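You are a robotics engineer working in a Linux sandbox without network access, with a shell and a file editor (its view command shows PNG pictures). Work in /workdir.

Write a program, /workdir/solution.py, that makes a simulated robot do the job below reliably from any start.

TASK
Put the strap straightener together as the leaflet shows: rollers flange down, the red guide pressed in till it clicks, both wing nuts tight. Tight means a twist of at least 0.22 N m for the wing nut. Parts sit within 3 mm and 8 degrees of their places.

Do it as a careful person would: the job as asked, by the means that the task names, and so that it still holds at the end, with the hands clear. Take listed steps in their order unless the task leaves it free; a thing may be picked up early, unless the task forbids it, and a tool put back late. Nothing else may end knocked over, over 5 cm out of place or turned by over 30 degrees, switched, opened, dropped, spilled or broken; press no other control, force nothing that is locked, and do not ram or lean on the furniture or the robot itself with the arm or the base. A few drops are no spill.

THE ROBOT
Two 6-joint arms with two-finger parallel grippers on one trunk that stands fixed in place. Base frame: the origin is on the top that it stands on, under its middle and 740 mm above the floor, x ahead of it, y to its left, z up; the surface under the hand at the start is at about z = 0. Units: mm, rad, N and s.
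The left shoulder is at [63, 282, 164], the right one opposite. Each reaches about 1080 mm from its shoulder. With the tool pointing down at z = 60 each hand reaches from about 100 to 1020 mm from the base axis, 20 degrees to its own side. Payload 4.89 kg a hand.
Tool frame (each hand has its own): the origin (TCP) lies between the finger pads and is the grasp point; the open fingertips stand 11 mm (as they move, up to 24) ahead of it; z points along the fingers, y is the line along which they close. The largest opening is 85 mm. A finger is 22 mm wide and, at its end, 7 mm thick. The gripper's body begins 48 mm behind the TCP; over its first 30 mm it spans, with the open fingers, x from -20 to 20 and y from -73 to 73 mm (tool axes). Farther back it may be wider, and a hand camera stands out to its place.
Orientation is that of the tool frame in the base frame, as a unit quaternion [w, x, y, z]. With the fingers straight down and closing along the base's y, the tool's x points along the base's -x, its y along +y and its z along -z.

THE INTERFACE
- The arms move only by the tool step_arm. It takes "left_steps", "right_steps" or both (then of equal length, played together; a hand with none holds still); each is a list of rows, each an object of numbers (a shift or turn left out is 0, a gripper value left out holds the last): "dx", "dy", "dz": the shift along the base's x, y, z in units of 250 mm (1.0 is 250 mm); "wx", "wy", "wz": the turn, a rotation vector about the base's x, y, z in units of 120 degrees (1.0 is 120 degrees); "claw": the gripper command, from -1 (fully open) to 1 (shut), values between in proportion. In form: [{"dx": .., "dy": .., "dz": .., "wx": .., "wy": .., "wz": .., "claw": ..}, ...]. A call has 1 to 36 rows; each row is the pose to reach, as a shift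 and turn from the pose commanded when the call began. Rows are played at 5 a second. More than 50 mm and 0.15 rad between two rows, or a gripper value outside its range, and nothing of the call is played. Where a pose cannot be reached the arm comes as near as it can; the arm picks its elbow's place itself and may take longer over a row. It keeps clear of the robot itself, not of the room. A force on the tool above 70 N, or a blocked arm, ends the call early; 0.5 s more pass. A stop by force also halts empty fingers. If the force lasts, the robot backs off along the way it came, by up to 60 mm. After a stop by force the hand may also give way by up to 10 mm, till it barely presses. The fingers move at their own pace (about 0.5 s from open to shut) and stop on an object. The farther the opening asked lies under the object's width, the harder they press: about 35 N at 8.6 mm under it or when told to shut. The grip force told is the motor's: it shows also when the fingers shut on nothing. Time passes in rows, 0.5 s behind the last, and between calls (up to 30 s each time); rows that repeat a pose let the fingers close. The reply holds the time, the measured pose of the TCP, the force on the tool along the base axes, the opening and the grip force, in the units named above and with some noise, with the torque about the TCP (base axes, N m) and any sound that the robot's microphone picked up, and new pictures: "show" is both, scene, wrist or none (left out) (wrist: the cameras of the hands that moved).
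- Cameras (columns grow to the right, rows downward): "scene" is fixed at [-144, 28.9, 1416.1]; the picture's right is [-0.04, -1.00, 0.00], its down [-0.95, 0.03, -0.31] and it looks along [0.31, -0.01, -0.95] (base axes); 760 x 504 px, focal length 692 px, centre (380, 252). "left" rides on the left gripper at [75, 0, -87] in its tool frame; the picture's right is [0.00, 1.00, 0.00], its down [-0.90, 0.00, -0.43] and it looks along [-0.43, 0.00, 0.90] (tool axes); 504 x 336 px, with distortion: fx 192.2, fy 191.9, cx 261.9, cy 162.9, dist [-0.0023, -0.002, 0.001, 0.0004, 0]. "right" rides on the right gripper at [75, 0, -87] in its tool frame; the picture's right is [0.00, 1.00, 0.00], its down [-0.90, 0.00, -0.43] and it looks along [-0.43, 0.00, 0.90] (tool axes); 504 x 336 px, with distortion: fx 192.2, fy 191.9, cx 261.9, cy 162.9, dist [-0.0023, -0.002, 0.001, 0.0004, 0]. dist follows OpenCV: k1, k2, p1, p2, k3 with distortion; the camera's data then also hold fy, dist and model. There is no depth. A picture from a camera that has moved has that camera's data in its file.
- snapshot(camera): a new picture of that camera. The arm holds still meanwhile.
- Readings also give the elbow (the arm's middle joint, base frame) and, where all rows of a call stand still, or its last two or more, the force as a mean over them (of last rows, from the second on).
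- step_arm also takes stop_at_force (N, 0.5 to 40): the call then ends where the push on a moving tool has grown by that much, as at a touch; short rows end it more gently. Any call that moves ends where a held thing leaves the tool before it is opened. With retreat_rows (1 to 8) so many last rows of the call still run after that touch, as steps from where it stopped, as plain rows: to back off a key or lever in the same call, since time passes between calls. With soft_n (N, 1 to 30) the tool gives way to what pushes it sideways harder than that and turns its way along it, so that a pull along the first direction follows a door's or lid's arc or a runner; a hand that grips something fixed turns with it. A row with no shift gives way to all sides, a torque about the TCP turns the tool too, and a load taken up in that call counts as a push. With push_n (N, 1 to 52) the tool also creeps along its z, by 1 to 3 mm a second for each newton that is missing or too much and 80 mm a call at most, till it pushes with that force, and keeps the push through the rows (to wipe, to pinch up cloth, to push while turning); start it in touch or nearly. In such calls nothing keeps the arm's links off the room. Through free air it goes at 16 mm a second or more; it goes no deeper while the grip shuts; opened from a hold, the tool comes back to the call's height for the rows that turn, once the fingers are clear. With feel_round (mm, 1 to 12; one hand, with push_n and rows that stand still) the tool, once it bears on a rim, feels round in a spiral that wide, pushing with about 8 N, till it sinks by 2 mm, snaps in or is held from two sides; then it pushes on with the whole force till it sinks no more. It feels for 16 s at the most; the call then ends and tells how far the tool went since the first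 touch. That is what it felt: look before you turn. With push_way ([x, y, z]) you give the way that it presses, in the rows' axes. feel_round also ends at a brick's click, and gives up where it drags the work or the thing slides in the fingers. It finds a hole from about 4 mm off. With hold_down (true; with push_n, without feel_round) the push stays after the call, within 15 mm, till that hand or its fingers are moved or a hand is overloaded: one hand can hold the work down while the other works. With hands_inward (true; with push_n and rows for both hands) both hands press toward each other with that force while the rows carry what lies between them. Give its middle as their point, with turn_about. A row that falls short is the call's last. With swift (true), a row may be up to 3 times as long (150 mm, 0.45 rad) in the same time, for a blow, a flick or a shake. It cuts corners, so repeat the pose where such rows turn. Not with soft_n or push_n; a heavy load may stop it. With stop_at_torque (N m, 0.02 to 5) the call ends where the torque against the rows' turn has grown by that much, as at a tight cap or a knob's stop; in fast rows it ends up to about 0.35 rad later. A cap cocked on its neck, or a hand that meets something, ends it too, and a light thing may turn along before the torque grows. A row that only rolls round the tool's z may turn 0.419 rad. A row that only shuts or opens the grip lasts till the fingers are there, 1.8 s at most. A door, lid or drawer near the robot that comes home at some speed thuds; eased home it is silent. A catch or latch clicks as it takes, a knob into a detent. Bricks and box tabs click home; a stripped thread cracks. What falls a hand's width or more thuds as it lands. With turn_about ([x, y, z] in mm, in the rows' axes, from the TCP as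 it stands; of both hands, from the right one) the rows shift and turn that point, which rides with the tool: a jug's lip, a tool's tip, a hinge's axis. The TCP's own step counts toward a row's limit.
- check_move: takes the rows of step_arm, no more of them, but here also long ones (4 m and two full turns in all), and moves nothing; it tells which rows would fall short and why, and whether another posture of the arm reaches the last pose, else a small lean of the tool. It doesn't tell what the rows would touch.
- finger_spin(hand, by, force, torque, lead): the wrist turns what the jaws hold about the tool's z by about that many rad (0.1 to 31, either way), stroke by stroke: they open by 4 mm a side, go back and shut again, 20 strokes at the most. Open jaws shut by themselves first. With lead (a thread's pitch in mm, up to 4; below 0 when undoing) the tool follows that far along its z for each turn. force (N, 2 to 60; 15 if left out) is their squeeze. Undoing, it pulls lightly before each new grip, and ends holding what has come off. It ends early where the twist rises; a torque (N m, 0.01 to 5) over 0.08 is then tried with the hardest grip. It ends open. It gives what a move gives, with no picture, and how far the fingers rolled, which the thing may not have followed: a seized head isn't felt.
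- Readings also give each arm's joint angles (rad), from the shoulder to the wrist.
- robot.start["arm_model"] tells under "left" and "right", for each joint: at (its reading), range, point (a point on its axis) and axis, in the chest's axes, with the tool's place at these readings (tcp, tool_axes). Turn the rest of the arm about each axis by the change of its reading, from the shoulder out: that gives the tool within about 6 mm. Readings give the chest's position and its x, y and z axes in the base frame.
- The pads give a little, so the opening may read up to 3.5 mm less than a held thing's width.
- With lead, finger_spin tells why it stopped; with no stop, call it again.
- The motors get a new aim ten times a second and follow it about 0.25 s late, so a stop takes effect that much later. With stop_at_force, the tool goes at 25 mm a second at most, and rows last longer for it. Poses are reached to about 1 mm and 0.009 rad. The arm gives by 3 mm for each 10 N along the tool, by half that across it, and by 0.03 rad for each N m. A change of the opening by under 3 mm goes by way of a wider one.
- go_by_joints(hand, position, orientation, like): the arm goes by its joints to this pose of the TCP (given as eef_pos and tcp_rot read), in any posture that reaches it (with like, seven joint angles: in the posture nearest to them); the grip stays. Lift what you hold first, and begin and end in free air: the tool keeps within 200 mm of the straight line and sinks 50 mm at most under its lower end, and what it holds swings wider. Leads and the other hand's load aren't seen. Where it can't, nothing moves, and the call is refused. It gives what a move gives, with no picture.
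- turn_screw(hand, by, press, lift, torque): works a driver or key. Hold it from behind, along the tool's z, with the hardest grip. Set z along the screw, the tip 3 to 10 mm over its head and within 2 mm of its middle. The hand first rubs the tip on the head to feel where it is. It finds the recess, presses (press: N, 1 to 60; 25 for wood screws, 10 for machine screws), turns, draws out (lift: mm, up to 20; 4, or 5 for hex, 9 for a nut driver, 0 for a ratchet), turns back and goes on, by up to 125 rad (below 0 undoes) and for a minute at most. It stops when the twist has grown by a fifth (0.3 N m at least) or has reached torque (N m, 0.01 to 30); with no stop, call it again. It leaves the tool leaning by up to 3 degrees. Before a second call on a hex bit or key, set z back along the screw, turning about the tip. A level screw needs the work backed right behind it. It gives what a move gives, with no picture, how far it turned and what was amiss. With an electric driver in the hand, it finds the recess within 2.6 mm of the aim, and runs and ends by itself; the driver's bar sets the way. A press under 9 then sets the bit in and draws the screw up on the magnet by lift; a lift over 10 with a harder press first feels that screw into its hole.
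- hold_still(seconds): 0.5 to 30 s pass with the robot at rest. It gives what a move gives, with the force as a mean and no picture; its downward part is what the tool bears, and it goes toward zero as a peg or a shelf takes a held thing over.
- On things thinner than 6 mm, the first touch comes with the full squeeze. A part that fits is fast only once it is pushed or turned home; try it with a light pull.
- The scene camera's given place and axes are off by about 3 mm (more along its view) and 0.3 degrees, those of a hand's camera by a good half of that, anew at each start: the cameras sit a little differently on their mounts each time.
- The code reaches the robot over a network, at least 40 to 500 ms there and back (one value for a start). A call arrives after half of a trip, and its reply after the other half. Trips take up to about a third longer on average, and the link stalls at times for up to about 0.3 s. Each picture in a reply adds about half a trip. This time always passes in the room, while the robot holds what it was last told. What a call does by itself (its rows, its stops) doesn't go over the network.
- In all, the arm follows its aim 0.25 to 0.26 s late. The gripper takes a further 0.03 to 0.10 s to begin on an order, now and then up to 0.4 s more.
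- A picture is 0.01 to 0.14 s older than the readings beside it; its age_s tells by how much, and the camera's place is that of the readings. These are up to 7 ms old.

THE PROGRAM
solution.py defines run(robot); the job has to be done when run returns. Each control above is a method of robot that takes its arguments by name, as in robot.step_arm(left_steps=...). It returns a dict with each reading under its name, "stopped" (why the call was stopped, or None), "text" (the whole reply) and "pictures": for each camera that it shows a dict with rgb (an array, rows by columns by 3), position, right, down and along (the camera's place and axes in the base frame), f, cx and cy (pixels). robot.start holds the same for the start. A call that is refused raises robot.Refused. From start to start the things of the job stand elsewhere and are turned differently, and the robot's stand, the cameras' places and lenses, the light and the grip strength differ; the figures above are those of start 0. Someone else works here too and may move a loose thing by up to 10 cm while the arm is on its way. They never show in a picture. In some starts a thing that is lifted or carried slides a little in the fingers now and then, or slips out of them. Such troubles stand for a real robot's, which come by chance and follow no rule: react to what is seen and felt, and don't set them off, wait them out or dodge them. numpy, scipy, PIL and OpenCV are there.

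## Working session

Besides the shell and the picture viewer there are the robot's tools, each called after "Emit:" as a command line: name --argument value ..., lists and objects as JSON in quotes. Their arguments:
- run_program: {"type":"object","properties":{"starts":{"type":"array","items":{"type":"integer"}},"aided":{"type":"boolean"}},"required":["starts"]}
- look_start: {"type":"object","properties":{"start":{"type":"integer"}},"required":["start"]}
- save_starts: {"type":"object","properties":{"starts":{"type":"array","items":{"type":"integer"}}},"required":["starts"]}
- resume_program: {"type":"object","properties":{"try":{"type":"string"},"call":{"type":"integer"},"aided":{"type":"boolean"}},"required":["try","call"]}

Start 0 reads:
clock: 0.0
left_eef_pos: [651.9, 298.5, 262.6]
left_tcp_rot: [0.0, 0.0, 1.0, 0.0]
left_contact_force: [-0.6, 0.7, 0.6]
left_torque: [0.0, -0.01, 0.0]
left_width: 85.6
left_gripper_force: 0.2
left_joint angles: [-0.021, 0.246, 0.0, 1.508, 1.754, 1.571, -0.021]
left_elbow: [164.9, 415.1, 580.2]
right_eef_pos: [588.2, -255.3, 260.3]
right_tcp_rot: [0.0, 0.0, 1.0, 0.0]
right_contact_force: [0.2, 0.4, 0.4]
right_torque: [0.02, 0.0, -0.01]
right_width: 85.0
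right_gripper_force: 0.1
right_joint angles: [0.058, 0.127, 0.0, 1.658, 1.784, 1.571, 0.058]
right_elbow: [113.9, -411.2, 584.2]
chest position: [-0.0, -0.0, 163.9]
chest axes: [[1.0, 0.0, 0.0], [0.0, 1.0, 0.0], [0.0, 0.0, 1.0]]
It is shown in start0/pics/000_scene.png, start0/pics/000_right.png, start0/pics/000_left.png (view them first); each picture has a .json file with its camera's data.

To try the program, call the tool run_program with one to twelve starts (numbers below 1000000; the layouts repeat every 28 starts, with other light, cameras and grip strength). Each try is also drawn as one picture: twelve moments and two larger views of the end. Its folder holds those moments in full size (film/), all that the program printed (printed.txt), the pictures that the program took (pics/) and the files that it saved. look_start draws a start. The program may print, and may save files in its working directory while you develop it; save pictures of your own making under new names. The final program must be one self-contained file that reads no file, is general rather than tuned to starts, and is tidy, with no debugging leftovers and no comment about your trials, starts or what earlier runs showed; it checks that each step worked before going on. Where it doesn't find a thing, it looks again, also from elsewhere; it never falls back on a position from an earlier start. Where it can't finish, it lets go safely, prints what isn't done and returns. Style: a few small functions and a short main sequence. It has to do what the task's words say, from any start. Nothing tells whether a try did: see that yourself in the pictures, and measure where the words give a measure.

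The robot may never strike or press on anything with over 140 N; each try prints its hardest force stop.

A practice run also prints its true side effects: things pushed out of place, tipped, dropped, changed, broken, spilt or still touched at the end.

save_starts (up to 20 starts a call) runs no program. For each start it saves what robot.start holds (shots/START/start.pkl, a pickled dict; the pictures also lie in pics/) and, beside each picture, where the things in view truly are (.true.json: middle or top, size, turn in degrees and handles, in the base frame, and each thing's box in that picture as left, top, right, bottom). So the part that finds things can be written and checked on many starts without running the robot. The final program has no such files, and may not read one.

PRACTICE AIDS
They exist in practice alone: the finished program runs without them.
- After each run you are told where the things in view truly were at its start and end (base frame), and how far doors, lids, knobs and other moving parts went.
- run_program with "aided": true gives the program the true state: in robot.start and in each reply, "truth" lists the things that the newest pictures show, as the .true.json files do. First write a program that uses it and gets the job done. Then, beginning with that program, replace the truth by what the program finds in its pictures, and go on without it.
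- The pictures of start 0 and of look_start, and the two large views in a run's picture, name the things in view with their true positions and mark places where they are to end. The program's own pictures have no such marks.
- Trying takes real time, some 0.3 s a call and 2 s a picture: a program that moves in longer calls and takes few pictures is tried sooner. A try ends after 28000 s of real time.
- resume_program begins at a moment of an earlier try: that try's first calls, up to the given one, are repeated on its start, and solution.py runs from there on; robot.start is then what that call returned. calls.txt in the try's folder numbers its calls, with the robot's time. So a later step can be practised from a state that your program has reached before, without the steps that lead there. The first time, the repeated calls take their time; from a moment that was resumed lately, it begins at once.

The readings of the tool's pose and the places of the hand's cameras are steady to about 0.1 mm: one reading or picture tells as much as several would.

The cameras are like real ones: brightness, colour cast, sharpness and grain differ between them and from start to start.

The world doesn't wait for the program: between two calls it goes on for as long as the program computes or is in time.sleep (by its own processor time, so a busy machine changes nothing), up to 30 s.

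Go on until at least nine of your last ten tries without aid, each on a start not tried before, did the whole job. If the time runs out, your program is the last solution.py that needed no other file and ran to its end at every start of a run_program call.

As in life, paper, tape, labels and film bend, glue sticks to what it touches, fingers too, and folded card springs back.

```bash
cd /workdir; ls -laR . | head -50; cat start0/pics/*.json; nproc; free -g; python3 -V
```

```text
.:
total 16
drwxr-xr-x  4 agent agent 4096 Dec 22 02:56 .
drwxr-xr-x 22 root  root  4096 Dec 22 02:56 ..
drwxr-xr-x  2 agent agent 4096 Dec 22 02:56 pics
drwxr-xr-x  3 agent agent 4096 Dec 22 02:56 start0

./pics:
total 8
drwxr-xr-x 2 agent agent 4096 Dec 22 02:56 .
drwxr-xr-x 4 agent agent 4096 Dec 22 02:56 ..

./start0:
total 12
drwxr-xr-x 3 agent agent 4096 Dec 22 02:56 .
drwxr-xr-x 4 agent agent 4096 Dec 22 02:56 ..
drwxr-xr-x 2 agent agent 4096 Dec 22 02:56 pics

./start0/pics:
total 980
drwxr-xr-x 2 agent agent   4096 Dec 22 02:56 .
drwxr-xr-x 3 agent agent   4096 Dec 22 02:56 ..
-rw-r--r-- 1 agent agent    266 Jan  1  1970 000_left.json
-rw-r--r-- 1 agent agent 196980 Jan  1  1970 000_left.png
-rw-r--r-- 1 agent agent    269 Jan  1  1970 000_right.json
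-rw-r--r-- 1 agent agent 222462 Jan  1  1970 000_right.png
-rw-r--r-- 1 agent agent    197 Jan  1  1970 000_scene.json
-rw-r--r-- 1 agent agent 554207 Jan  1  1970 000_scene.png
{"position": [576.6, 297.8, 350.6], "right": [0.0009, 1.0, 0.0007], "down": [0.902, -0.001, 0.4316], "along": [0.4316, 0.0002, -0.902], "f": 192.2, "cx": 261.9, "cy": 162.9, "fy": 191.9, "dist": [-0.0023, -0.002, 0.001, 0.0004, 0], "model": "radial", "age_s": 0.017}{"position": [514.1, -255.0, 348.3], "right": [0.0006, 1.0, 0.0008], "down": [0.9022, -0.0009, 0.4313], "along": [0.4313, 0.0004, -0.9022], "f": 192.2, "cx": 261.9, "cy": 162.9, "fy": 191.9, "dist": [-0.0023, -0.002, 0.001, 0.0004, 0], "model": "radial", "age_s": 0.02}{"position": [-144.0, 28.9, 1416.1], "right": [-0.0355, -0.9994, 0.0], "down": [-0.9486, 0.0337, -0.3148], "along": [0.3146, -0.0112, -0.9492], "f": 692.4, "cx": 380.0, "cy": 252.0, "age_s": 0.035}2
               total        used        free      shared  buff/cache   available
Mem:               3           0           3           0           0           3
Swap:              0           0           0
Python 3.13.15
```

View /workdir/start0/pics/000_scene.png

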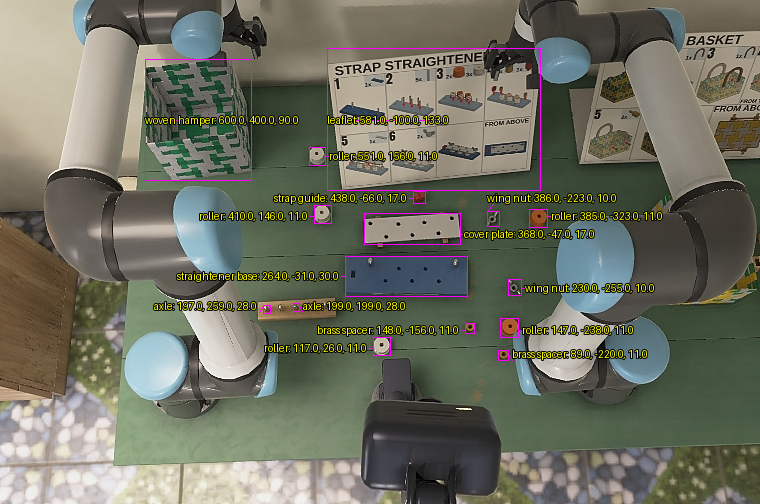

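View /workdir/start0/pics/000_right.png

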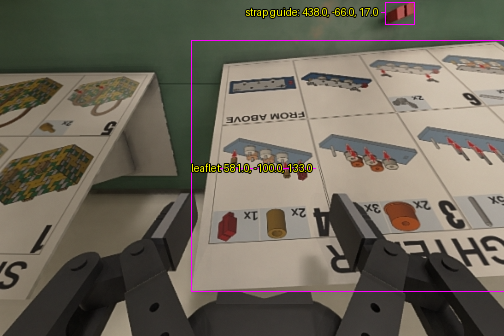

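View /workdir/start0/pics/000_left.png

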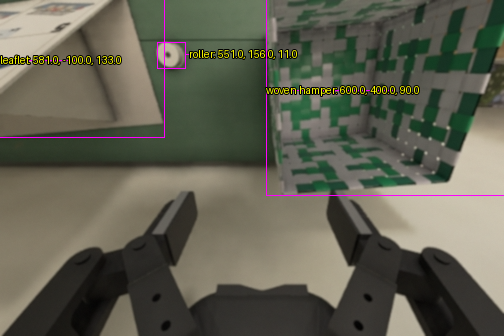

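Emit:
save_starts --starts '[0,1,2,3,4,5,6,7,8,9,10,11,12,13]'

```text
shots/0: start.pkl, pics/000_scene.true.json, pics/000_right.true.json, pics/000_left.true.json
shots/1: start.pkl, pics/000_scene.true.json, pics/000_right.true.json, pics/000_left.true.json
shots/2: start.pkl, pics/000_scene.true.json, pics/000_right.true.json, pics/000_left.true.json
shots/3: start.pkl, pics/000_scene.true.json, pics/000_right.true.json, pics/000_left.true.json
shots/4: start.pkl, pics/000_scene.true.json, pics/000_right.true.json, pics/000_left.true.json
shots/5: start.pkl, pics/000_scene.true.json, pics/000_right.true.json, pics/000_left.true.json
shots/6: start.pkl, pics/000_scene.true.json, pics/000_right.true.json, pics/000_left.true.json
shots/7: start.pkl, pics/000_scene.true.json, pics/000_right.true.json, pics/000_left.true.json
shots/8: start.pkl, pics/000_scene.true.json, pics/000_right.true.json, pics/000_left.true.json
shots/9: start.pkl, pics/000_scene.true.json, pics/000_right.true.json, pics/000_left.true.json
shots/10: start.pkl, pics/000_scene.true.json, pics/000_right.true.json, pics/000_left.true.json
shots/11: start.pkl, pics/000_scene.true.json, pics/000_right.true.json, pics/000_left.true.json
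shots/12: start.pkl, pics/000_scene.true.json, pics/000_right.true.json, pics/000_left.true.json
shots/13: start.pkl, pics/000_scene.true.json, pics/000_right.true.json, pics/000_left.true.json
```

Emit:
look_start --start 1

```text
clock: 0.0
left_eef_pos: [619.2, 439.0, 306.7]
left_tcp_rot: [0.0, 0.0, 1.0, 0.0]
left_contact_force: [-0.9, -0.3, 0.3]
left_torque: [0.0, -0.02, 0.0]
left_width: 85.4
left_gripper_force: 0.1
left_joint angles: [-0.276, 0.126, 0.0, 1.539, 1.665, 1.571, -0.276]
left_elbow: [114.2, 426.3, 586.2]
right_eef_pos: [557.2, -64.5, 272.6]
right_tcp_rot: [0.0, 0.0, 1.0, 0.0]
right_contact_force: [0.0, -0.1, -0.4]
right_torque: [0.02, -0.01, -0.04]
right_width: 85.2
right_gripper_force: 0.2
right_joint angles: [0.4, 0.26, 0.0, 1.466, 1.724, 1.571, 0.4]
right_elbow: [157.5, -370.4, 574.9]
chest position: [0.1, -0.1, 164.3]
chest axes: [[1.0, 0.0, 0.0], [0.0, 1.0, 0.0], [0.0, 0.0, 1.0]]
pictures: runs/002_start1/pics/000_scene.png, runs/002_start1/pics/000_right.png, runs/002_start1/pics/000_left.png
```

```bash
cd /workdir; ls -R shots/0 runs; cat shots/0/pics/000_scene.true.json; python3 -c "
import pickle
d=pickle.load(open('shots/0/start.pkl','rb'))
for k,v in d.items():
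    if k=='pictures':
        for c,p in v.items():
            print(c,{a:(b.shape if hasattr(b,'shape') else b) for a,b in p.items()})
    else: print(k,v)
"; pip list 2>/dev/null
```

```text
runs:
002_start1

runs/002_start1:
pics

runs/002_start1/pics:
000_left.json
000_left.png
000_right.json
000_right.png
000_scene.json
000_scene.png

shots/0:
pics
start.pkl

shots/0/pics:
000_left.json
000_left.png
000_left.true.json
000_right.json
000_right.png
000_right.true.json
000_scene.json
000_scene.png
000_scene.true.json
{"time_s": 0.0, "things": [{"name": "straightener base", "centre": [264.0, -31.0, 30.0], "size": [255.0, 80.0, 60.0], "yaw": -93.0, "tilt": 0, "foot_top_z": [0.0, 60.0], "box": [345, 256, 467, 296]}, {"name": "axle", "centre": [197.0, 259.0, 28.0], "size": [8.0, 8.0, 46.0], "yaw": -89.0, "tilt": 0, "foot_top_z": [5.0, 51.0], "box": [263, 305, 270, 313]}, {"name": "roller", "centre": [117.0, 26.0, 11.0], "size": [36.0, 34.0, 21.0], "yaw": -136.0, "tilt": 0, "foot_top_z": [0.0, 21.0], "box": [373, 337, 390, 355]}, {"name": "roller", "centre": [147.0, -238.0, 11.0], "size": [36.0, 34.0, 21.0], "yaw": -100.0, "tilt": 0, "foot_top_z": [0.0, 21.0], "box": [500, 318, 518, 337]}, {"name": "axle", "centre": [199.0, 199.0, 28.0], "size": [8.0, 8.0, 46.0], "yaw": -89.0, "tilt": 0, "foot_top_z": [5.0, 51.0], "box": [293, 303, 299, 311]}, {"name": "roller", "centre": [410.0, 146.0, 11.0], "size": [36.0, 34.0, 21.0], "yaw": 153.0, "tilt": 0, "foot_top_z": [0.0, 21.0], "box": [314, 205, 331, 223]}, {"name": "roller", "centre": [385.0, -323.0, 11.0], "size": [36.0, 34.0, 21.0], "yaw": -19.0, "tilt": 0, "foot_top_z": [0.0, 21.0], "box": [529, 209, 547, 227]}, {"name": "roller", "centre": [551.0, 156.0, 11.0], "size": [36.0, 34.0, 21.0], "yaw": 13.0, "tilt": 0, "foot_top_z":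 [0.0, 21.0], "box": [309, 147, 325, 165]}, {"name": "brass spacer", "centre": [89.0, -220.0, 11.0], "size": [17.0, 16.0, 22.0], "yaw": 48.0, "tilt": 0, "foot_top_z": [0.0, 22.0], "box": [498, 350, 508, 360]}, {"name": "brass spacer", "centre": [148.0, -156.0, 11.0], "size": [17.0, 16.0, 22.0], "yaw": -176.0, "tilt": 0, "foot_top_z": [0.0, 22.0], "box": [465, 323, 474, 333]}, {"name": "cover plate", "centre": [368.0, -47.0, 17.0], "size": [204.0, 55.0, 6.0], "yaw": -88.0, "tilt": 0, "foot_top_z": [14.0, 20.0], "box": [364, 213, 460, 244]}, {"name": "wing nut", "centre": [230.0, -255.0, 10.0], "size": [38.0, 15.0, 20.0], "yaw": -148.0, "tilt": 0, "foot_top_z": [0.0, 20.0], "box": [508, 279, 521, 295]}, {"name": "wing nut", "centre": [386.0, -223.0, 10.0], "size": [38.0, 15.0, 20.0], "yaw": 141.0, "tilt": 0, "foot_top_z": [0.0, 20.0], "box": [487, 211, 499, 226]}, {"name": "strap guide", "centre": [438.0, -66.0, 17.0], "size": [14.0, 22.0, 33.0], "yaw": 20.0, "tilt": 0, "foot_top_z": [0.0, 33.0], "box": [413, 191, 425, 203]}, {"name": "woven hamper", "centre": [600.0, 400.0, 90.0], "size": [179.0, 179.0, 180.0], "yaw": -85.0, "tilt": 0, "foot_top_z": [0.0, 180.0], "box": [145, 59, 251, 180]}, {"name": "leaflet", "centre": [581.0, -100.0, 133.0], "size": [420.0, 193.0, 265.0], "yaw": -86.0, "tilt": 0, "foot_top_z": [0.0, 265.0], "box": [327, 48, 540, 190]}]}stopped None
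text clock: 0.0
left_eef_pos: [651.9, 298.5, 262.6]
left_tcp_rot: [0.0, 0.0, 1.0, 0.0]
left_contact_force: [-0.6, 0.7, 0.6]
left_torque: [0.0, -0.01, 0.0]
left_width: 85.6
left_gripper_force: 0.2
left_joint angles: [-0.021, 0.246, 0.0, 1.508, 1.754, 1.571, -0.021]
left_elbow: [164.9, 415.1, 580.2]
right_eef_pos: [588.2, -255.3, 260.3]
right_tcp_rot: [0.0, 0.0, 1.0, 0.0]
right_contact_force: [0.2, 0.4, 0.4]
right_torque: [0.02, 0.0, -0.01]
right_width: 85.0
right_gripper_force: 0.1
right_joint angles: [0.058, 0.127, 0.0, 1.658, 1.784, 1.571, 0.058]
right_elbow: [113.9, -411.2, 584.2]
chest position: [-0.0, -0.0, 163.9]
chest axes: [[1.0, 0.0, 0.0], [0.0, 1.0, 0.0], [0.0, 0.0, 1.0]]
clock 0.0
left_eef_pos [651.9, 298.5, 262.6]
left_tcp_rot [0.0, 0.0, 1.0, 0.0]
left_contact_force [-0.6, 0.7, 0.6]
left_torque [0.0, -0.01, 0.0]
left_width 85.6
left_gripper_force 0.2
left_joint angles [-0.021, 0.246, 0.0, 1.508, 1.754, 1.571, -0.021]
left_elbow [164.9, 415.1, 580.2]
right_eef_pos [588.2, -255.3, 260.3]
right_tcp_rot [0.0, 0.0, 1.0, 0.0]
right_contact_force [0.2, 0.4, 0.4]
right_torque [0.02, 0.0, -0.01]
right_width 85.0
right_gripper_force 0.1
right_joint angles [0.058, 0.127, 0.0, 1.658, 1.784, 1.571, 0.058]
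right_elbow [113.9, -411.2, 584.2]
chest position [-0.0, -0.0, 163.9]
chest axes [[1.0, 0.0, 0.0], [0.0, 1.0, 0.0], [0.0, 0.0, 1.0]]
scene {'position': (3,), 'right': (3,), 'down': (3,), 'along': (3,), 'f': 692.4, 'cx': 380.0, 'cy': 252.0, 'age_s': 0.035, 'rgb': (504, 760, 3)}
right {'position': (3,), 'right': (3,), 'down': (3,), 'along': (3,), 'f': 192.2, 'cx': 261.9, 'cy': 162.9, 'fy': 191.9, 'dist': (5,), 'model': 'radial', 'age_s': 0.02, 'rgb': (336, 504, 3)}
left {'position': (3,), 'right': (3,), 'down': (3,), 'along': (3,), 'f': 192.2, 'cx': 261.9, 'cy': 162.9, 'fy': 191.9, 'dist': (5,), 'model': 'radial', 'age_s': 0.017, 'rgb': (336, 504, 3)}
arm_model {'left': {'at': [-0.02112, 0.24609, 0.0, 1.50814, 1.7544, 1.5708, -0.02129], 'range': [[-2.96706, 2.96706], [-1.65806, 1.95477], [0.0, 0.0], [0.03491, 2.86234], [-1.15192, 4.76475], [-2.96706, 2.96706], [-3.05433, 3.05433]], 'point': [[60.0, 420.0, 0.0], [62.9, 282.0, 0.0], [62.9, 282.0, 0.0], [163.7, 415.2, 412.2], [549.0, 423.3, 340.7], [551.7, 296.3, 340.7], [651.7, 298.4, 240.7]], 'axis': [[0.0, 0.0, -1.0], [-0.0211, 0.9998, 0.0], [0.0, 0.0, 0.0], [-0.0211, 0.9998, 0.0], [0.0211, -0.9998, 0.0], [0.9998, 0.0211, 0.0001], [-0.0001, 0.0, 1.0]], 'slides': [False, False, False, False, False, False, False], 'tcp': [651.7, 298.4, 98.7], 'tool_axes': [[-1.0, 0.0002, -0.0001], [0.0002, 1.0, 0.0], [0.0001, 0.0, -1.0]]}, 'right': {'at': [0.05812, 0.12689, 0.0, 1.65754, 1.78442, 1.5708, 0.05812], 'range': [[-2.96706, 2.96706], [-1.65806, 1.95477], [0.0, 0.0], [0.03491, 2.86234], [-1.15192, 4.76475], [-2.96706, 2.96706], [-3.05433, 3.05433]], 'point': [[60.0, -420.0, 0.0], [52.0, -282.2, 0.0], [52.0, -282.2, 0.0], [113.3, -409.9, 421.6], [495.7, -387.6, 338.5], [488.3, -260.8, 338.5], [588.2, -255.0, 238.5]], 'axis': [[0.0,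 0.0, 1.0], [-0.0581, 0.9983, 0.0], [0.0, 0.0, 0.0], [-0.0581, 0.9983, 0.0], [0.0581, -0.9983, 0.0], [-0.9983, -0.0581, 0.0001], [-0.0001, 0.0, -1.0]], 'slides': [False, False, False, False, False, False, False], 'tcp': [588.1, -255.0, 96.4], 'tool_axes': [[-1.0, 0.0, 0.0001], [0.0, 1.0, 0.0], [-0.0001, 0.0, -1.0]]}}
```

View /workdir/runs/002_start1/pics/000_scene.png

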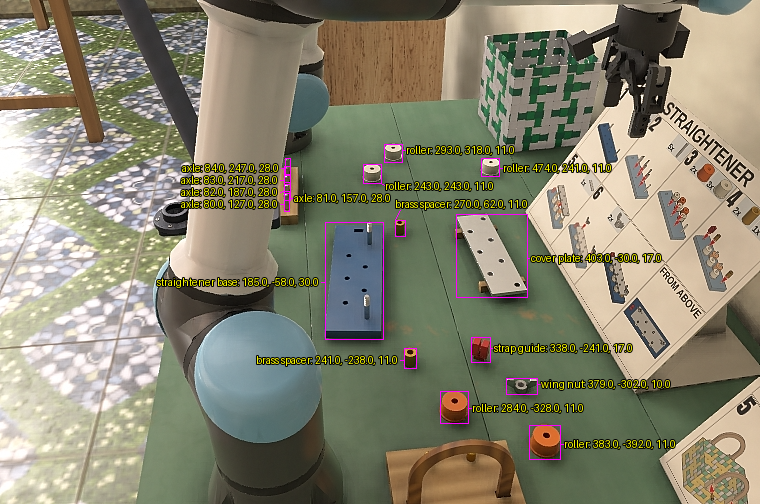

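Emit:
save_starts --starts '[14,15,16,17,18,19,20,21,22,23,24,25,26,27]'

```text
shots/14: start.pkl, pics/000_scene.true.json, pics/000_right.true.json, pics/000_left.true.json
shots/15: start.pkl, pics/000_scene.true.json, pics/000_right.true.json, pics/000_left.true.json
shots/16: start.pkl, pics/000_scene.true.json, pics/000_right.true.json, pics/000_left.true.json
shots/17: start.pkl, pics/000_scene.true.json, pics/000_right.true.json, pics/000_left.true.json
shots/18: start.pkl, pics/000_scene.true.json, pics/000_right.true.json, pics/000_left.true.json
shots/19: start.pkl, pics/000_scene.true.json, pics/000_right.true.json, pics/000_left.true.json
shots/20: start.pkl, pics/000_scene.true.json, pics/000_right.true.json, pics/000_left.true.json
shots/21: start.pkl, pics/000_scene.true.json, pics/000_right.true.json, pics/000_left.true.json
shots/22: start.pkl, pics/000_scene.true.json, pics/000_right.true.json, pics/000_left.true.json
shots/23: start.pkl, pics/000_scene.true.json, pics/000_right.true.json, pics/000_left.true.json
shots/24: start.pkl, pics/000_scene.true.json, pics/000_right.true.json, pics/000_left.true.json
shots/25: start.pkl, pics/000_scene.true.json, pics/000_right.true.json, pics/000_left.true.json
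shots/26: start.pkl, pics/000_scene.true.json, pics/000_right.true.json, pics/000_left.true.json
shots/27: start.pkl, pics/000_scene.true.json, pics/000_right.true.json, pics/000_left.true.json
```

```bash
cd /workdir; mkdir -p v; cat > mont.py <<'E'
import sys,cv2,numpy as np
def mont(files,cols,out,scale=1.0,labels=None):
    ims=[cv2.imread(f) if isinstance(f,str) else f for f in files]
    ims=[cv2.resize(i,None,fx=scale,fy=scale,interpolation=cv2.INTER_AREA if scale<1 else cv2.INTER_CUBIC) for i in ims]
    h=max(i.shape[0] for i in ims);w=max(i.shape[1] for i in ims)
    rows=(len(ims)+cols-1)//cols
    M=np.zeros((rows*h,cols*w,3),np.uint8)
    for k,i in enumerate(ims):
        r,c=divmod(k,cols);M[r*h:r*h+i.shape[0],c*w:c*w+i.shape[1]]=i
        if labels: cv2.putText(M,str(labels[k]),(c*w+4,r*h+16),0,0.55,(0,255,255),2)
    cv2.imwrite(out,M)
E
python3 -c "
from mont import *
mont([f'shots/{i}/pics/000_scene.png' for i in range(2,8)],2,'v/a.png',1,list(range(2,8)))
mont([f'shots/{i}/pics/000_scene.png' for i in range(8,14)],2,'v/b.png',1,list(range(8,14)))
"
```

```text
(no output)
```

View /workdir/v/a.png

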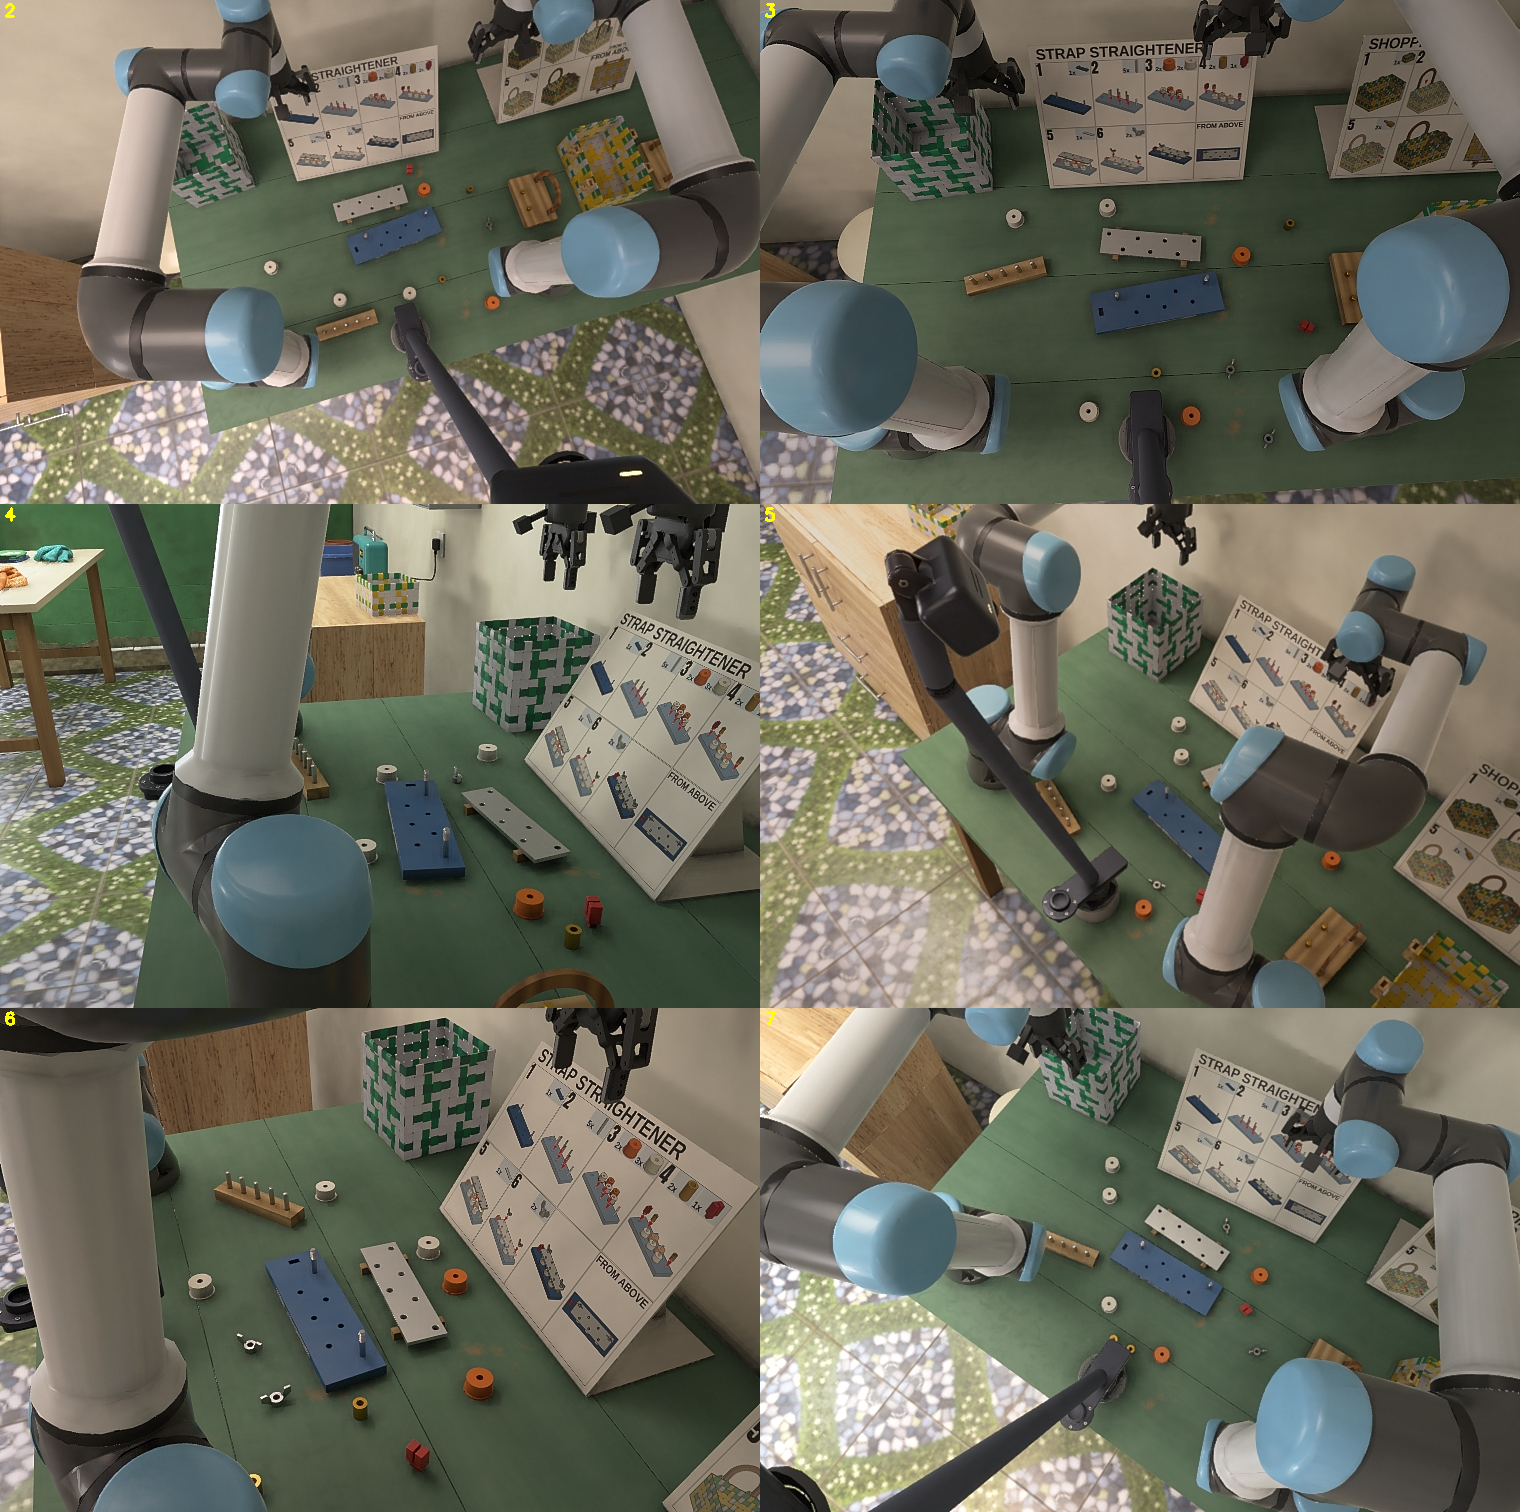

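View /workdir/v/b.png

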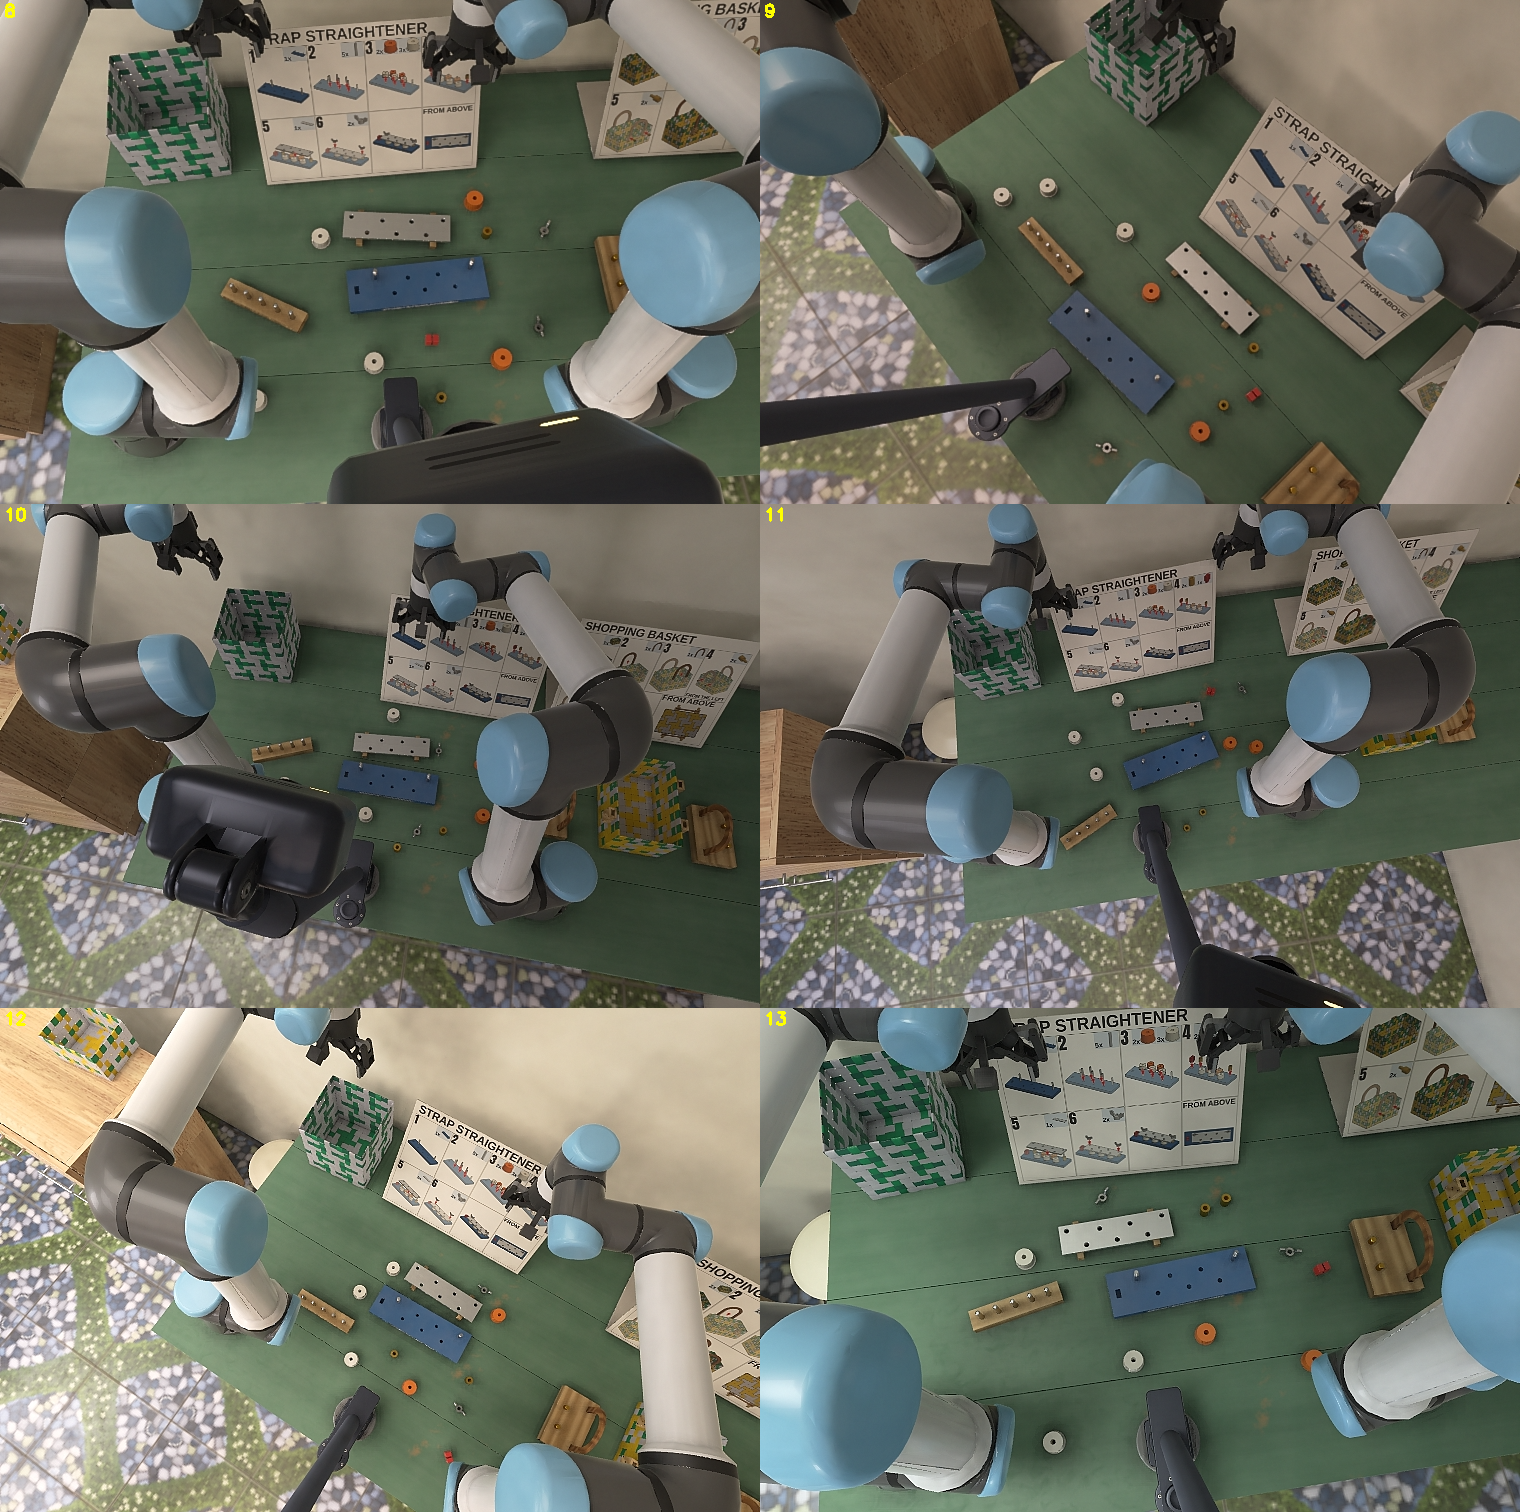

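```bash
cd /workdir; python3 -c "
import json,glob,pickle
for s in range(28):
    T={}
    for c in ['scene','left','right']:
        for t in json.load(open(f'shots/{s}/pics/000_{c}.true.json'))['things']:
            T[(t['name'],tuple(t['centre']))]=t
    d=pickle.load(open(f'shots/{s}/start.pkl','rb'))
    print('==',s,'cam',d['pictures']['scene']['position'].round(),'f',d['pictures']['left']['f'],d['pictures']['right']['f'],d['pictures']['left']['rgb'].shape,'L',d['left_eef_pos'],'R',d['right_eef_pos'])
    ab={'straightener base':'BASE','axle':'ax','roller':'ro','brass spacer':'sp','cover plate':'COV','wing nut':'nut','strap guide':'gd','woven hamper':'ham','leaflet':'leaf'}
    print('  '.join(f\"{ab.get(k[0],k[0])}({int(k[1][0])},{int(k[1][1])}\"+(f\",y{int(t['yaw'])}\" if k[0] in('straightener base','cover plate','strap guide','leaflet') else '')+(f\",T{t['tilt']}\" if t['tilt'] else '')+')' for k,t in sorted(T.items())))
"; python3 -c "import numpy,scipy,cv2,PIL;print(numpy.__version__,scipy.__version__,cv2.__version__)"; python3 -c "import torch" ; python3 -c "import sklearn"; python3 -c "import matplotlib"; which gcc g++
```

```text
== 0 cam [-144.   29. 1416.] f 192.2 192.2 (336, 504, 3) L [651.9, 298.5, 262.6] R [588.2, -255.3, 260.3]
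ax(197,259)  ax(199,199)  sp(89,-220)  sp(148,-156)  COV(368,-47,y-88)  leaf(581,-100,y-86)  ro(117,26)  ro(147,-238)  ro(385,-323)  ro(410,146)  ro(551,156)  BASE(264,-31,y-93)  gd(438,-66,y20)  nut(230,-255)  nut(386,-223)  ham(600,400)
== 1 cam [ 117. -886.  706.] f 192.2 192.2 (336, 504, 3) L [619.2, 439.0, 306.7] R [557.2, -64.5, 272.6]
ax(80,127)  ax(81,157)  ax(82,187)  ax(83,217)  ax(84,247)  sp(241,-238)  sp(270,62)  COV(403,-30,y-87)  ro(243,243)  ro(284,-328)  ro(293,318)  ro(383,-392)  ro(474,241)  BASE(185,-58,y-97)  gd(338,-241,y61)  nut(379,-302)
== 2 cam [   6.   73. 1116.] f 192.2 192.2 (336, 504, 3) L [543.9, 138.0, 313.9] R [518.5, -333.1, 344.0]
basket handle(260,-465)  sp(115,-126)  sp(339,-281)  COV(376,1,y-90)  leaf(586,-30,y-93)  leaf(609,-640,y-90)  plate rest(376,1)  ro(18,-237)  ro(104,-31)  ro(139,154)  ro(276,313)  ro(375,-156)  BASE(270,-37,y-84)  gd(441,-132,y-107)  nut(227,-301)  ham(600,400)
== 3 cam [ -19.   17. 1003.] f 192.2 192.2 (336, 504, 3) L [547.8, 248.0, 266.4] R [584.8, -175.0, 327.6]
ax(307,324)  ax(314,295)  ax(321,266)  ax(328,237)  ax(335,208)  sp(113,-24)  sp(404,-320)  COV(372,-29,y-98)  ro(34,-82)  ro(51,104)  ro(341,-213)  ro(449,253)  ro(464,58)  BASE(251,-34,y-82)  nut(-12,-219)  nut(114,-164)
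== 4 cam [  39. -861.  503.] f 192.2 192.2 (336, 504, 3) L [625.1, 372.1, 278.3] R [555.3, -80.6, 328.6]
ax(110,243)  ax(114,214)  ax(119,184)  ax(123,154)  ax(128,125)  sp(366,-299)  COV(390,-50,y-79)  leaf(595,-37,y-90)  ro(172,-79)  ro(250,150)  ro(344,-231)  ro(443,203)  BASE(264,-20,y-96)  gd(404,-270,y-13)  nut(362,121)  ham(600,400)
== 5 cam [-336. -501. 1290.] f 192.2 192.2 (336, 504, 3) L [636.8, 441.9, 304.1] R [605.0, -113.0, 290.2]
ax(68,166)  ax(75,195)  ax(82,224)  ax(88,253)  COV(378,-36,y-109)  leaf(629,41,y-90)  plate rest(378,-36)  ro(56,-87)  ro(210,197)  ro(388,135)  ro(426,-280)  ro(454,210)  BASE(255,-3,y-92)  gd(157,-151,y113)  nut(114,-66)  ham(600,450)
== 6 cam [ 102. -705.  647.] f 192.2 192.2 (336, 504, 3) L [482.6, 286.4, 344.8] R [545.3, -131.4, 344.7]
ax(206,299)  ax(224,275)  ax(242,251)  ax(261,228)  ax(279,204)  sp(120,-268)  sp(258,-210)  COV(378,-37,y-92)  ro(120,74)  ro(355,246)  ro(406,-223)  ro(455,43)  ro(459,-42)  BASE(262,-38,y-87)  nut(161,-61)  nut(172,-157)
== 7 cam [   4.  -88. 1038.] f 192.2 192.2 (336, 504, 3) L [448.0, 409.5, 269.5] R [549.2, -115.1, 264.5]
axle holder(193,246)  sp(83,-14)  COV(371,22,y-92)  leaf(606,-18,y-84)  plate rest(370,22)  ro(112,-77)  ro(139,82)  ro(359,234)  ro(387,-167)  ro(431,277)  BASE(273,17,y-89)  gd(298,-179,y157)  nut(234,-247)  nut(448,-42)  ham(600,450)
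== 8 cam [-112.   38. 1063.] f 192.2 192.2 (336, 504, 3) L [585.1, 247.2, 284.9] R [543.6, -139.0, 245.7]
ax(209,180)  ax(223,207)  ax(237,233)  ax(252,259)  ax(266,286)  sp(52,-72)  sp(357,-189)  COV(378,-18,y-96)  ro(68,245)  ro(114,-185)  ro(120,39)  ro(366,128)  ro(429,-173)  BASE(261,-48,y-87)  nut(167,-260)  nut(357,-301)
== 9 cam [  77. -194. 1056.] f 192.2 192.2 (336, 504, 3) L [522.3, 205.1, 341.3] R [522.8, -203.9, 296.0]
ax(182,264)  ax(183,234)  ax(184,204)  ax(186,174)  ax(187,144)  sp(243,-237)  sp(358,-198)  COV(377,-60,y-88)  ro(180,364)  ro(181,-243)  ro(265,320)  ro(282,10)  ro(324,140)  BASE(150,-27,y-83)  gd(297,-259,y85)  nut(36,-157)
== 10 cam [-183.  -81. 1126.] f 192.2 192.2 (336, 504, 3) L [575.5, 489.1, 334.2] R [558.2, -55.0, 254.4]
sp(93,-78)  sp(155,-184)  COV(366,-19,y-85)  leaf(602,-173,y-90)  plate rest(365,-19)  ro(164,14)  ro(212,-279)  ro(463,-8)  BASE(260,-28,y-90)  nut(143,-121)  nut(375,-146)  ham(600,400)
== 11 cam [ -17.   33. 1105.] f 192.2 192.2 (336, 504, 3) L [534.0, 171.8, 252.6] R [620.5, -305.0, 245.1]
sp(44,-145)  COV(326,-90,y-90)  leaf(553,-40,y-85)  leaf(559,-690,y-90)  plate rest(325,-90)  ro(190,127)  ro(203,-327)  ro(223,-256)  ro(302,175)  ro(398,39)  BASE(199,-84,y-77)  gd(380,-228,y-20)  nut(380,-321)  ham(550,350)
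== 12 cam [  92.   -4. 1115.] f 192.2 192.2 (336, 504, 3) L [625.4, 413.9, 330.2] R [552.1, -99.7, 261.3]
sp(177,-1)  sp(219,-190)  COV(378,-27,y-92)  leaf(621,39,y-90)  plate rest(377,-27)  ro(109,83)  ro(129,-75)  ro(265,157)  ro(365,115)  ro(401,-178)  BASE(277,-17,y-89)  gd(43,-231,y135)  nut(149,-202)  nut(440,-116)  ham(600,400)
== 13 cam [-20.  52. 975.] f 192.2 192.2 (336, 504, 3) L [532.9, 175.5, 278.5] R [528.3, -189.4, 256.2]
ax(246,284)  ax(252,255)  ax(258,225)  ax(265,196)  ax(271,167)  sp(393,-133)  sp(408,-175)  COV(371,36,y-88)  ro(25,182)  ro(94,-266)  ro(136,36)  ro(165,-93)  ro(345,204)  BASE(263,-65,y-86)  nut(292,-271)  nut(447,52)
== 14 cam [-103.    1.  839.] f 192.2 192.2 (336, 504, 3) L [546.5, 127.2, 338.9] R [607.2, -368.4, 308.0]
sp(-2,-294)  sp(340,-248)  COV(386,65,y-92)  leaf(549,6,y-91)  leaf(609,-590,y-90)  plate rest(385,65)  ro(133,-25)  ro(255,223)  ro(263,-177)  ro(390,236)  ro(392,-76)  BASE(262,28,y-91)  gd(378,-131,y-125)  nut(174,-106)  nut(404,-292)  ham(600,450)
== 15 cam [-324. -320. 1166.] f 192.2 192.2 (336, 504, 3) L [141.2, 787.2, 316.7] R [474.1, 28.1, 282.8]
ax(79,771)  ax(88,742)  ax(97,714)  ax(106,685)  ax(115,656)  sp(378,289)  sp(434,338)  COV(393,493,y-87)  ro(10,299)  ro(146,932)  ro(182,850)  ro(257,405)  ro(366,811)  BASE(263,585,y-88)  nut(180,613)  nut(253,327)
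== 16 cam [  19.    3. 1125.] f 192.2 192.2 (336, 504, 3) L [560.8, 9.2, 348.0] R [574.3, -563.2, 248.6]
sp(125,-193)  sp(383,-305)  COV(388,-59,y-103)  leaf(566,-86,y-86)  leaf(609,-690,y-90)  plate rest(387,-59)  ro(105,-135)  ro(134,23)  ro(140,135)  ro(401,154)  ro(439,-357)  shopping basket(290,-690)  BASE(271,-100,y-94)  gd(417,-415,y16)  nut(176,-121)  nut(248,-362)
== 17 cam [ -69.   -8. 1166.] f 192.2 192.2 (336, 504, 3) L [663.8, 387.0, 280.3] R [552.3, -99.1, 321.0]
sp(97,-75)  sp(268,-188)  COV(388,-50,y-99)  leaf(575,-162,y-91)  plate rest(387,-50)  ro(168,-181)  ro(256,341)  ro(279,-275)  ro(328,187)  ro(348,289)  BASE(256,-16,y-90)  gd(341,-226,y-19)  nut(126,43)  ham(600,400)
== 18 cam [-151. -696. 1194.] f 192.2 192.2 (336, 504, 3) L [642.0, 372.9, 282.9] R [643.0, -279.8, 288.7]
ax(117,252)  ax(120,222)  ax(122,192)  ax(125,162)  ax(128,132)  sp(189,-264)  ro(62,-119)  ro(100,-11)  ro(217,245)  ro(294,237)  ro(385,265)  BASE(248,11,y-84)  gd(291,-179,y-131)  nut(159,-80)  nut(237,-263)  ham(600,450)
== 19 cam [  54.  -68. 1107.] f 192.2 192.2 (336, 504, 3) L [320.3, 766.5, 287.3] R [561.2, 0.5, 310.8]
ax(209,257)  ax(220,285)  ax(230,313)  ax(241,341)  ax(251,369)  sp(327,-159)  sp(450,23)  COV(374,87,y-97)  ro(70,168)  ro(158,167)  ro(323,473)  ro(379,285)  ro(399,-194)  BASE(255,51,y-82)  nut(51,-197)  nut(221,-117)
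== 20 cam [ 124. -798.  642.] f 192.2 192.2 (336, 504, 3) L [568.2, 358.0, 307.8] R [540.4, -151.0, 340.0]
ax(82,59)  ax(88,89)  ax(94,118)  ax(100,147)  ax(106,177)  sp(160,25)  sp(324,-192)  COV(377,-58,y-73)  ro(78,273)  ro(286,298)  ro(316,-268)  ro(472,94)  BASE(244,-19,y-96)  gd(192,-235,y73)  nut(420,151)  ham(600,400)
== 21 cam [  48.   27. 1161.] f 192.2 192.2 (336, 504, 3) L [549.9, 515.8, 289.8] R [550.7, -106.5, 300.3]
sp(196,-238)  sp(432,-135)  COV(400,21,y-65)  leaf(609,0,y-85)  plate rest(400,21)  ro(154,-79)  ro(270,-340)  ro(280,229)  ro(359,-345)  BASE(255,-35,y-95)  gd(139,-139,y72)  nut(74,-60)  nut(359,-132)  ham(600,400)
== 22 cam [ -40.  -66. 1117.] f 192.2 192.2 (336, 504, 3) L [442.2, 480.6, 253.9] R [474.4, 14.0, 316.2]
ax(57,276)  ax(68,248)  ax(80,220)  ax(91,193)  ax(103,165)  sp(295,-181)  sp(347,-138)  COV(362,64,y-73)  ro(103,-156)  ro(131,17)  ro(133,92)  ro(321,368)  BASE(244,37,y-91)  gd(453,-274,y-31)  nut(156,-82)  nut(390,199)
== 23 cam [ 102. -732.  695.] f 192.2 192.2 (336, 504, 3) L [583.1, 198.8, 325.3] R [530.8, -182.3, 309.9]
ax(208,151)  ax(212,181)  ax(216,210)  ax(219,240)  ax(223,270)  sp(333,-253)  sp(476,-204)  COV(404,-31,y-112)  ro(116,53)  ro(123,-187)  ro(168,-329)  ro(473,121)  BASE(247,-27,y97)  gd(81,-85,y-41)  nut(189,-238)  nut(415,-258)
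== 24 cam [   4.   15. 1112.] f 192.2 192.2 (336, 504, 3) L [653.5, 299.8, 285.5] R [576.5, -303.3, 285.3]
basket handle(260,-465)  sp(156,-31)  sp(197,-69)  COV(370,-42,y-88)  leaf(609,-640,y-90)  leaf(618,-32,y-90)  ro(13,-112)  ro(328,236)  ro(343,124)  ro(409,-216)  ro(475,-124)  BASE(273,-48,y-91)  gd(313,-240,y-150)  nut(169,-333)  nut(444,40)  ham(600,400)
== 25 cam [ -27.  -48. 1103.] f 192.2 192.2 (336, 504, 3) L [550.9, 233.5, 338.6] R [557.8, -259.1, 324.4]
basket handle(260,-465)  sp(125,-115)  sp(351,-268)  COV(395,-61,y-67)  leaf(595,-127,y-93)  plate rest(395,-61)  ro(76,-48)  ro(167,372)  ro(201,202)  ro(206,-243)  ro(324,164)  BASE(236,-18,y91)  gd(131,-199,y-74)  nut(143,40)  nut(404,-250)  ham(600,400)
== 26 cam [  33.  174. 1028.] f 192.2 192.2 (336, 504, 3) L [500.0, 254.9, 328.3] R [524.0, -200.3, 317.2]
ax(206,194)  ax(212,223)  ax(218,252)  ax(224,282)  ax(229,311)  sp(152,-225)  sp(427,-288)  COV(376,-38,y-101)  ro(140,221)  ro(151,-155)  ro(218,-229)  ro(335,133)  ro(502,197)  BASE(249,-32,y-87)  nut(83,-32)  nut(182,-293)
== 27 cam [ -22.  -66. 1092.] f 192.2 192.2 (336, 504, 3) L [602.8, 503.7, 266.6] R [552.5, -98.3, 279.4]
ax(206,232)  ax(212,261)  ax(217,291)  sp(317,-151)  sp(483,-216)  COV(360,-8,y-76)  leaf(615,-39,y-89)  ro(92,295)  ro(197,-239)  ro(269,-229)  ro(346,343)  ro(458,-65)  BASE(174,-4,y-49)  gd(87,-207,y-60)  nut(243,-165)  nut(406,-240)
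2.3.5 1.16.1 4.12.0Traceback (most recent call last):
  File "<string>", line 1, in <module>
    import torch
ModuleNotFoundError: No module named 'torch'
Traceback (most recent call last):
  File "<string>", line 1, in <module>
    import sklearn
ModuleNotFoundError: No module named 'sklearn'
Traceback (most recent call last):
  File "<string>", line 1, in <module>
    import matplotlib
ModuleNotFoundError: No module named 'matplotlib'
which: no gcc in (/usr/local/sbin:/usr/local/bin:/usr/sbin:/usr/bin:/sbin:/bin)
which: no g++ in (/usr/local/sbin:/usr/local/bin:/usr/sbin:/usr/bin:/sbin:/bin)
```

```bash
cd /workdir; python3 -c "
from mont import *
L=[15,19,23,25,27,16]
mont([f'shots/{i}/pics/000_scene.png' for i in L],2,'v/a.png',1,L)
"
```

```text
(no output)
```

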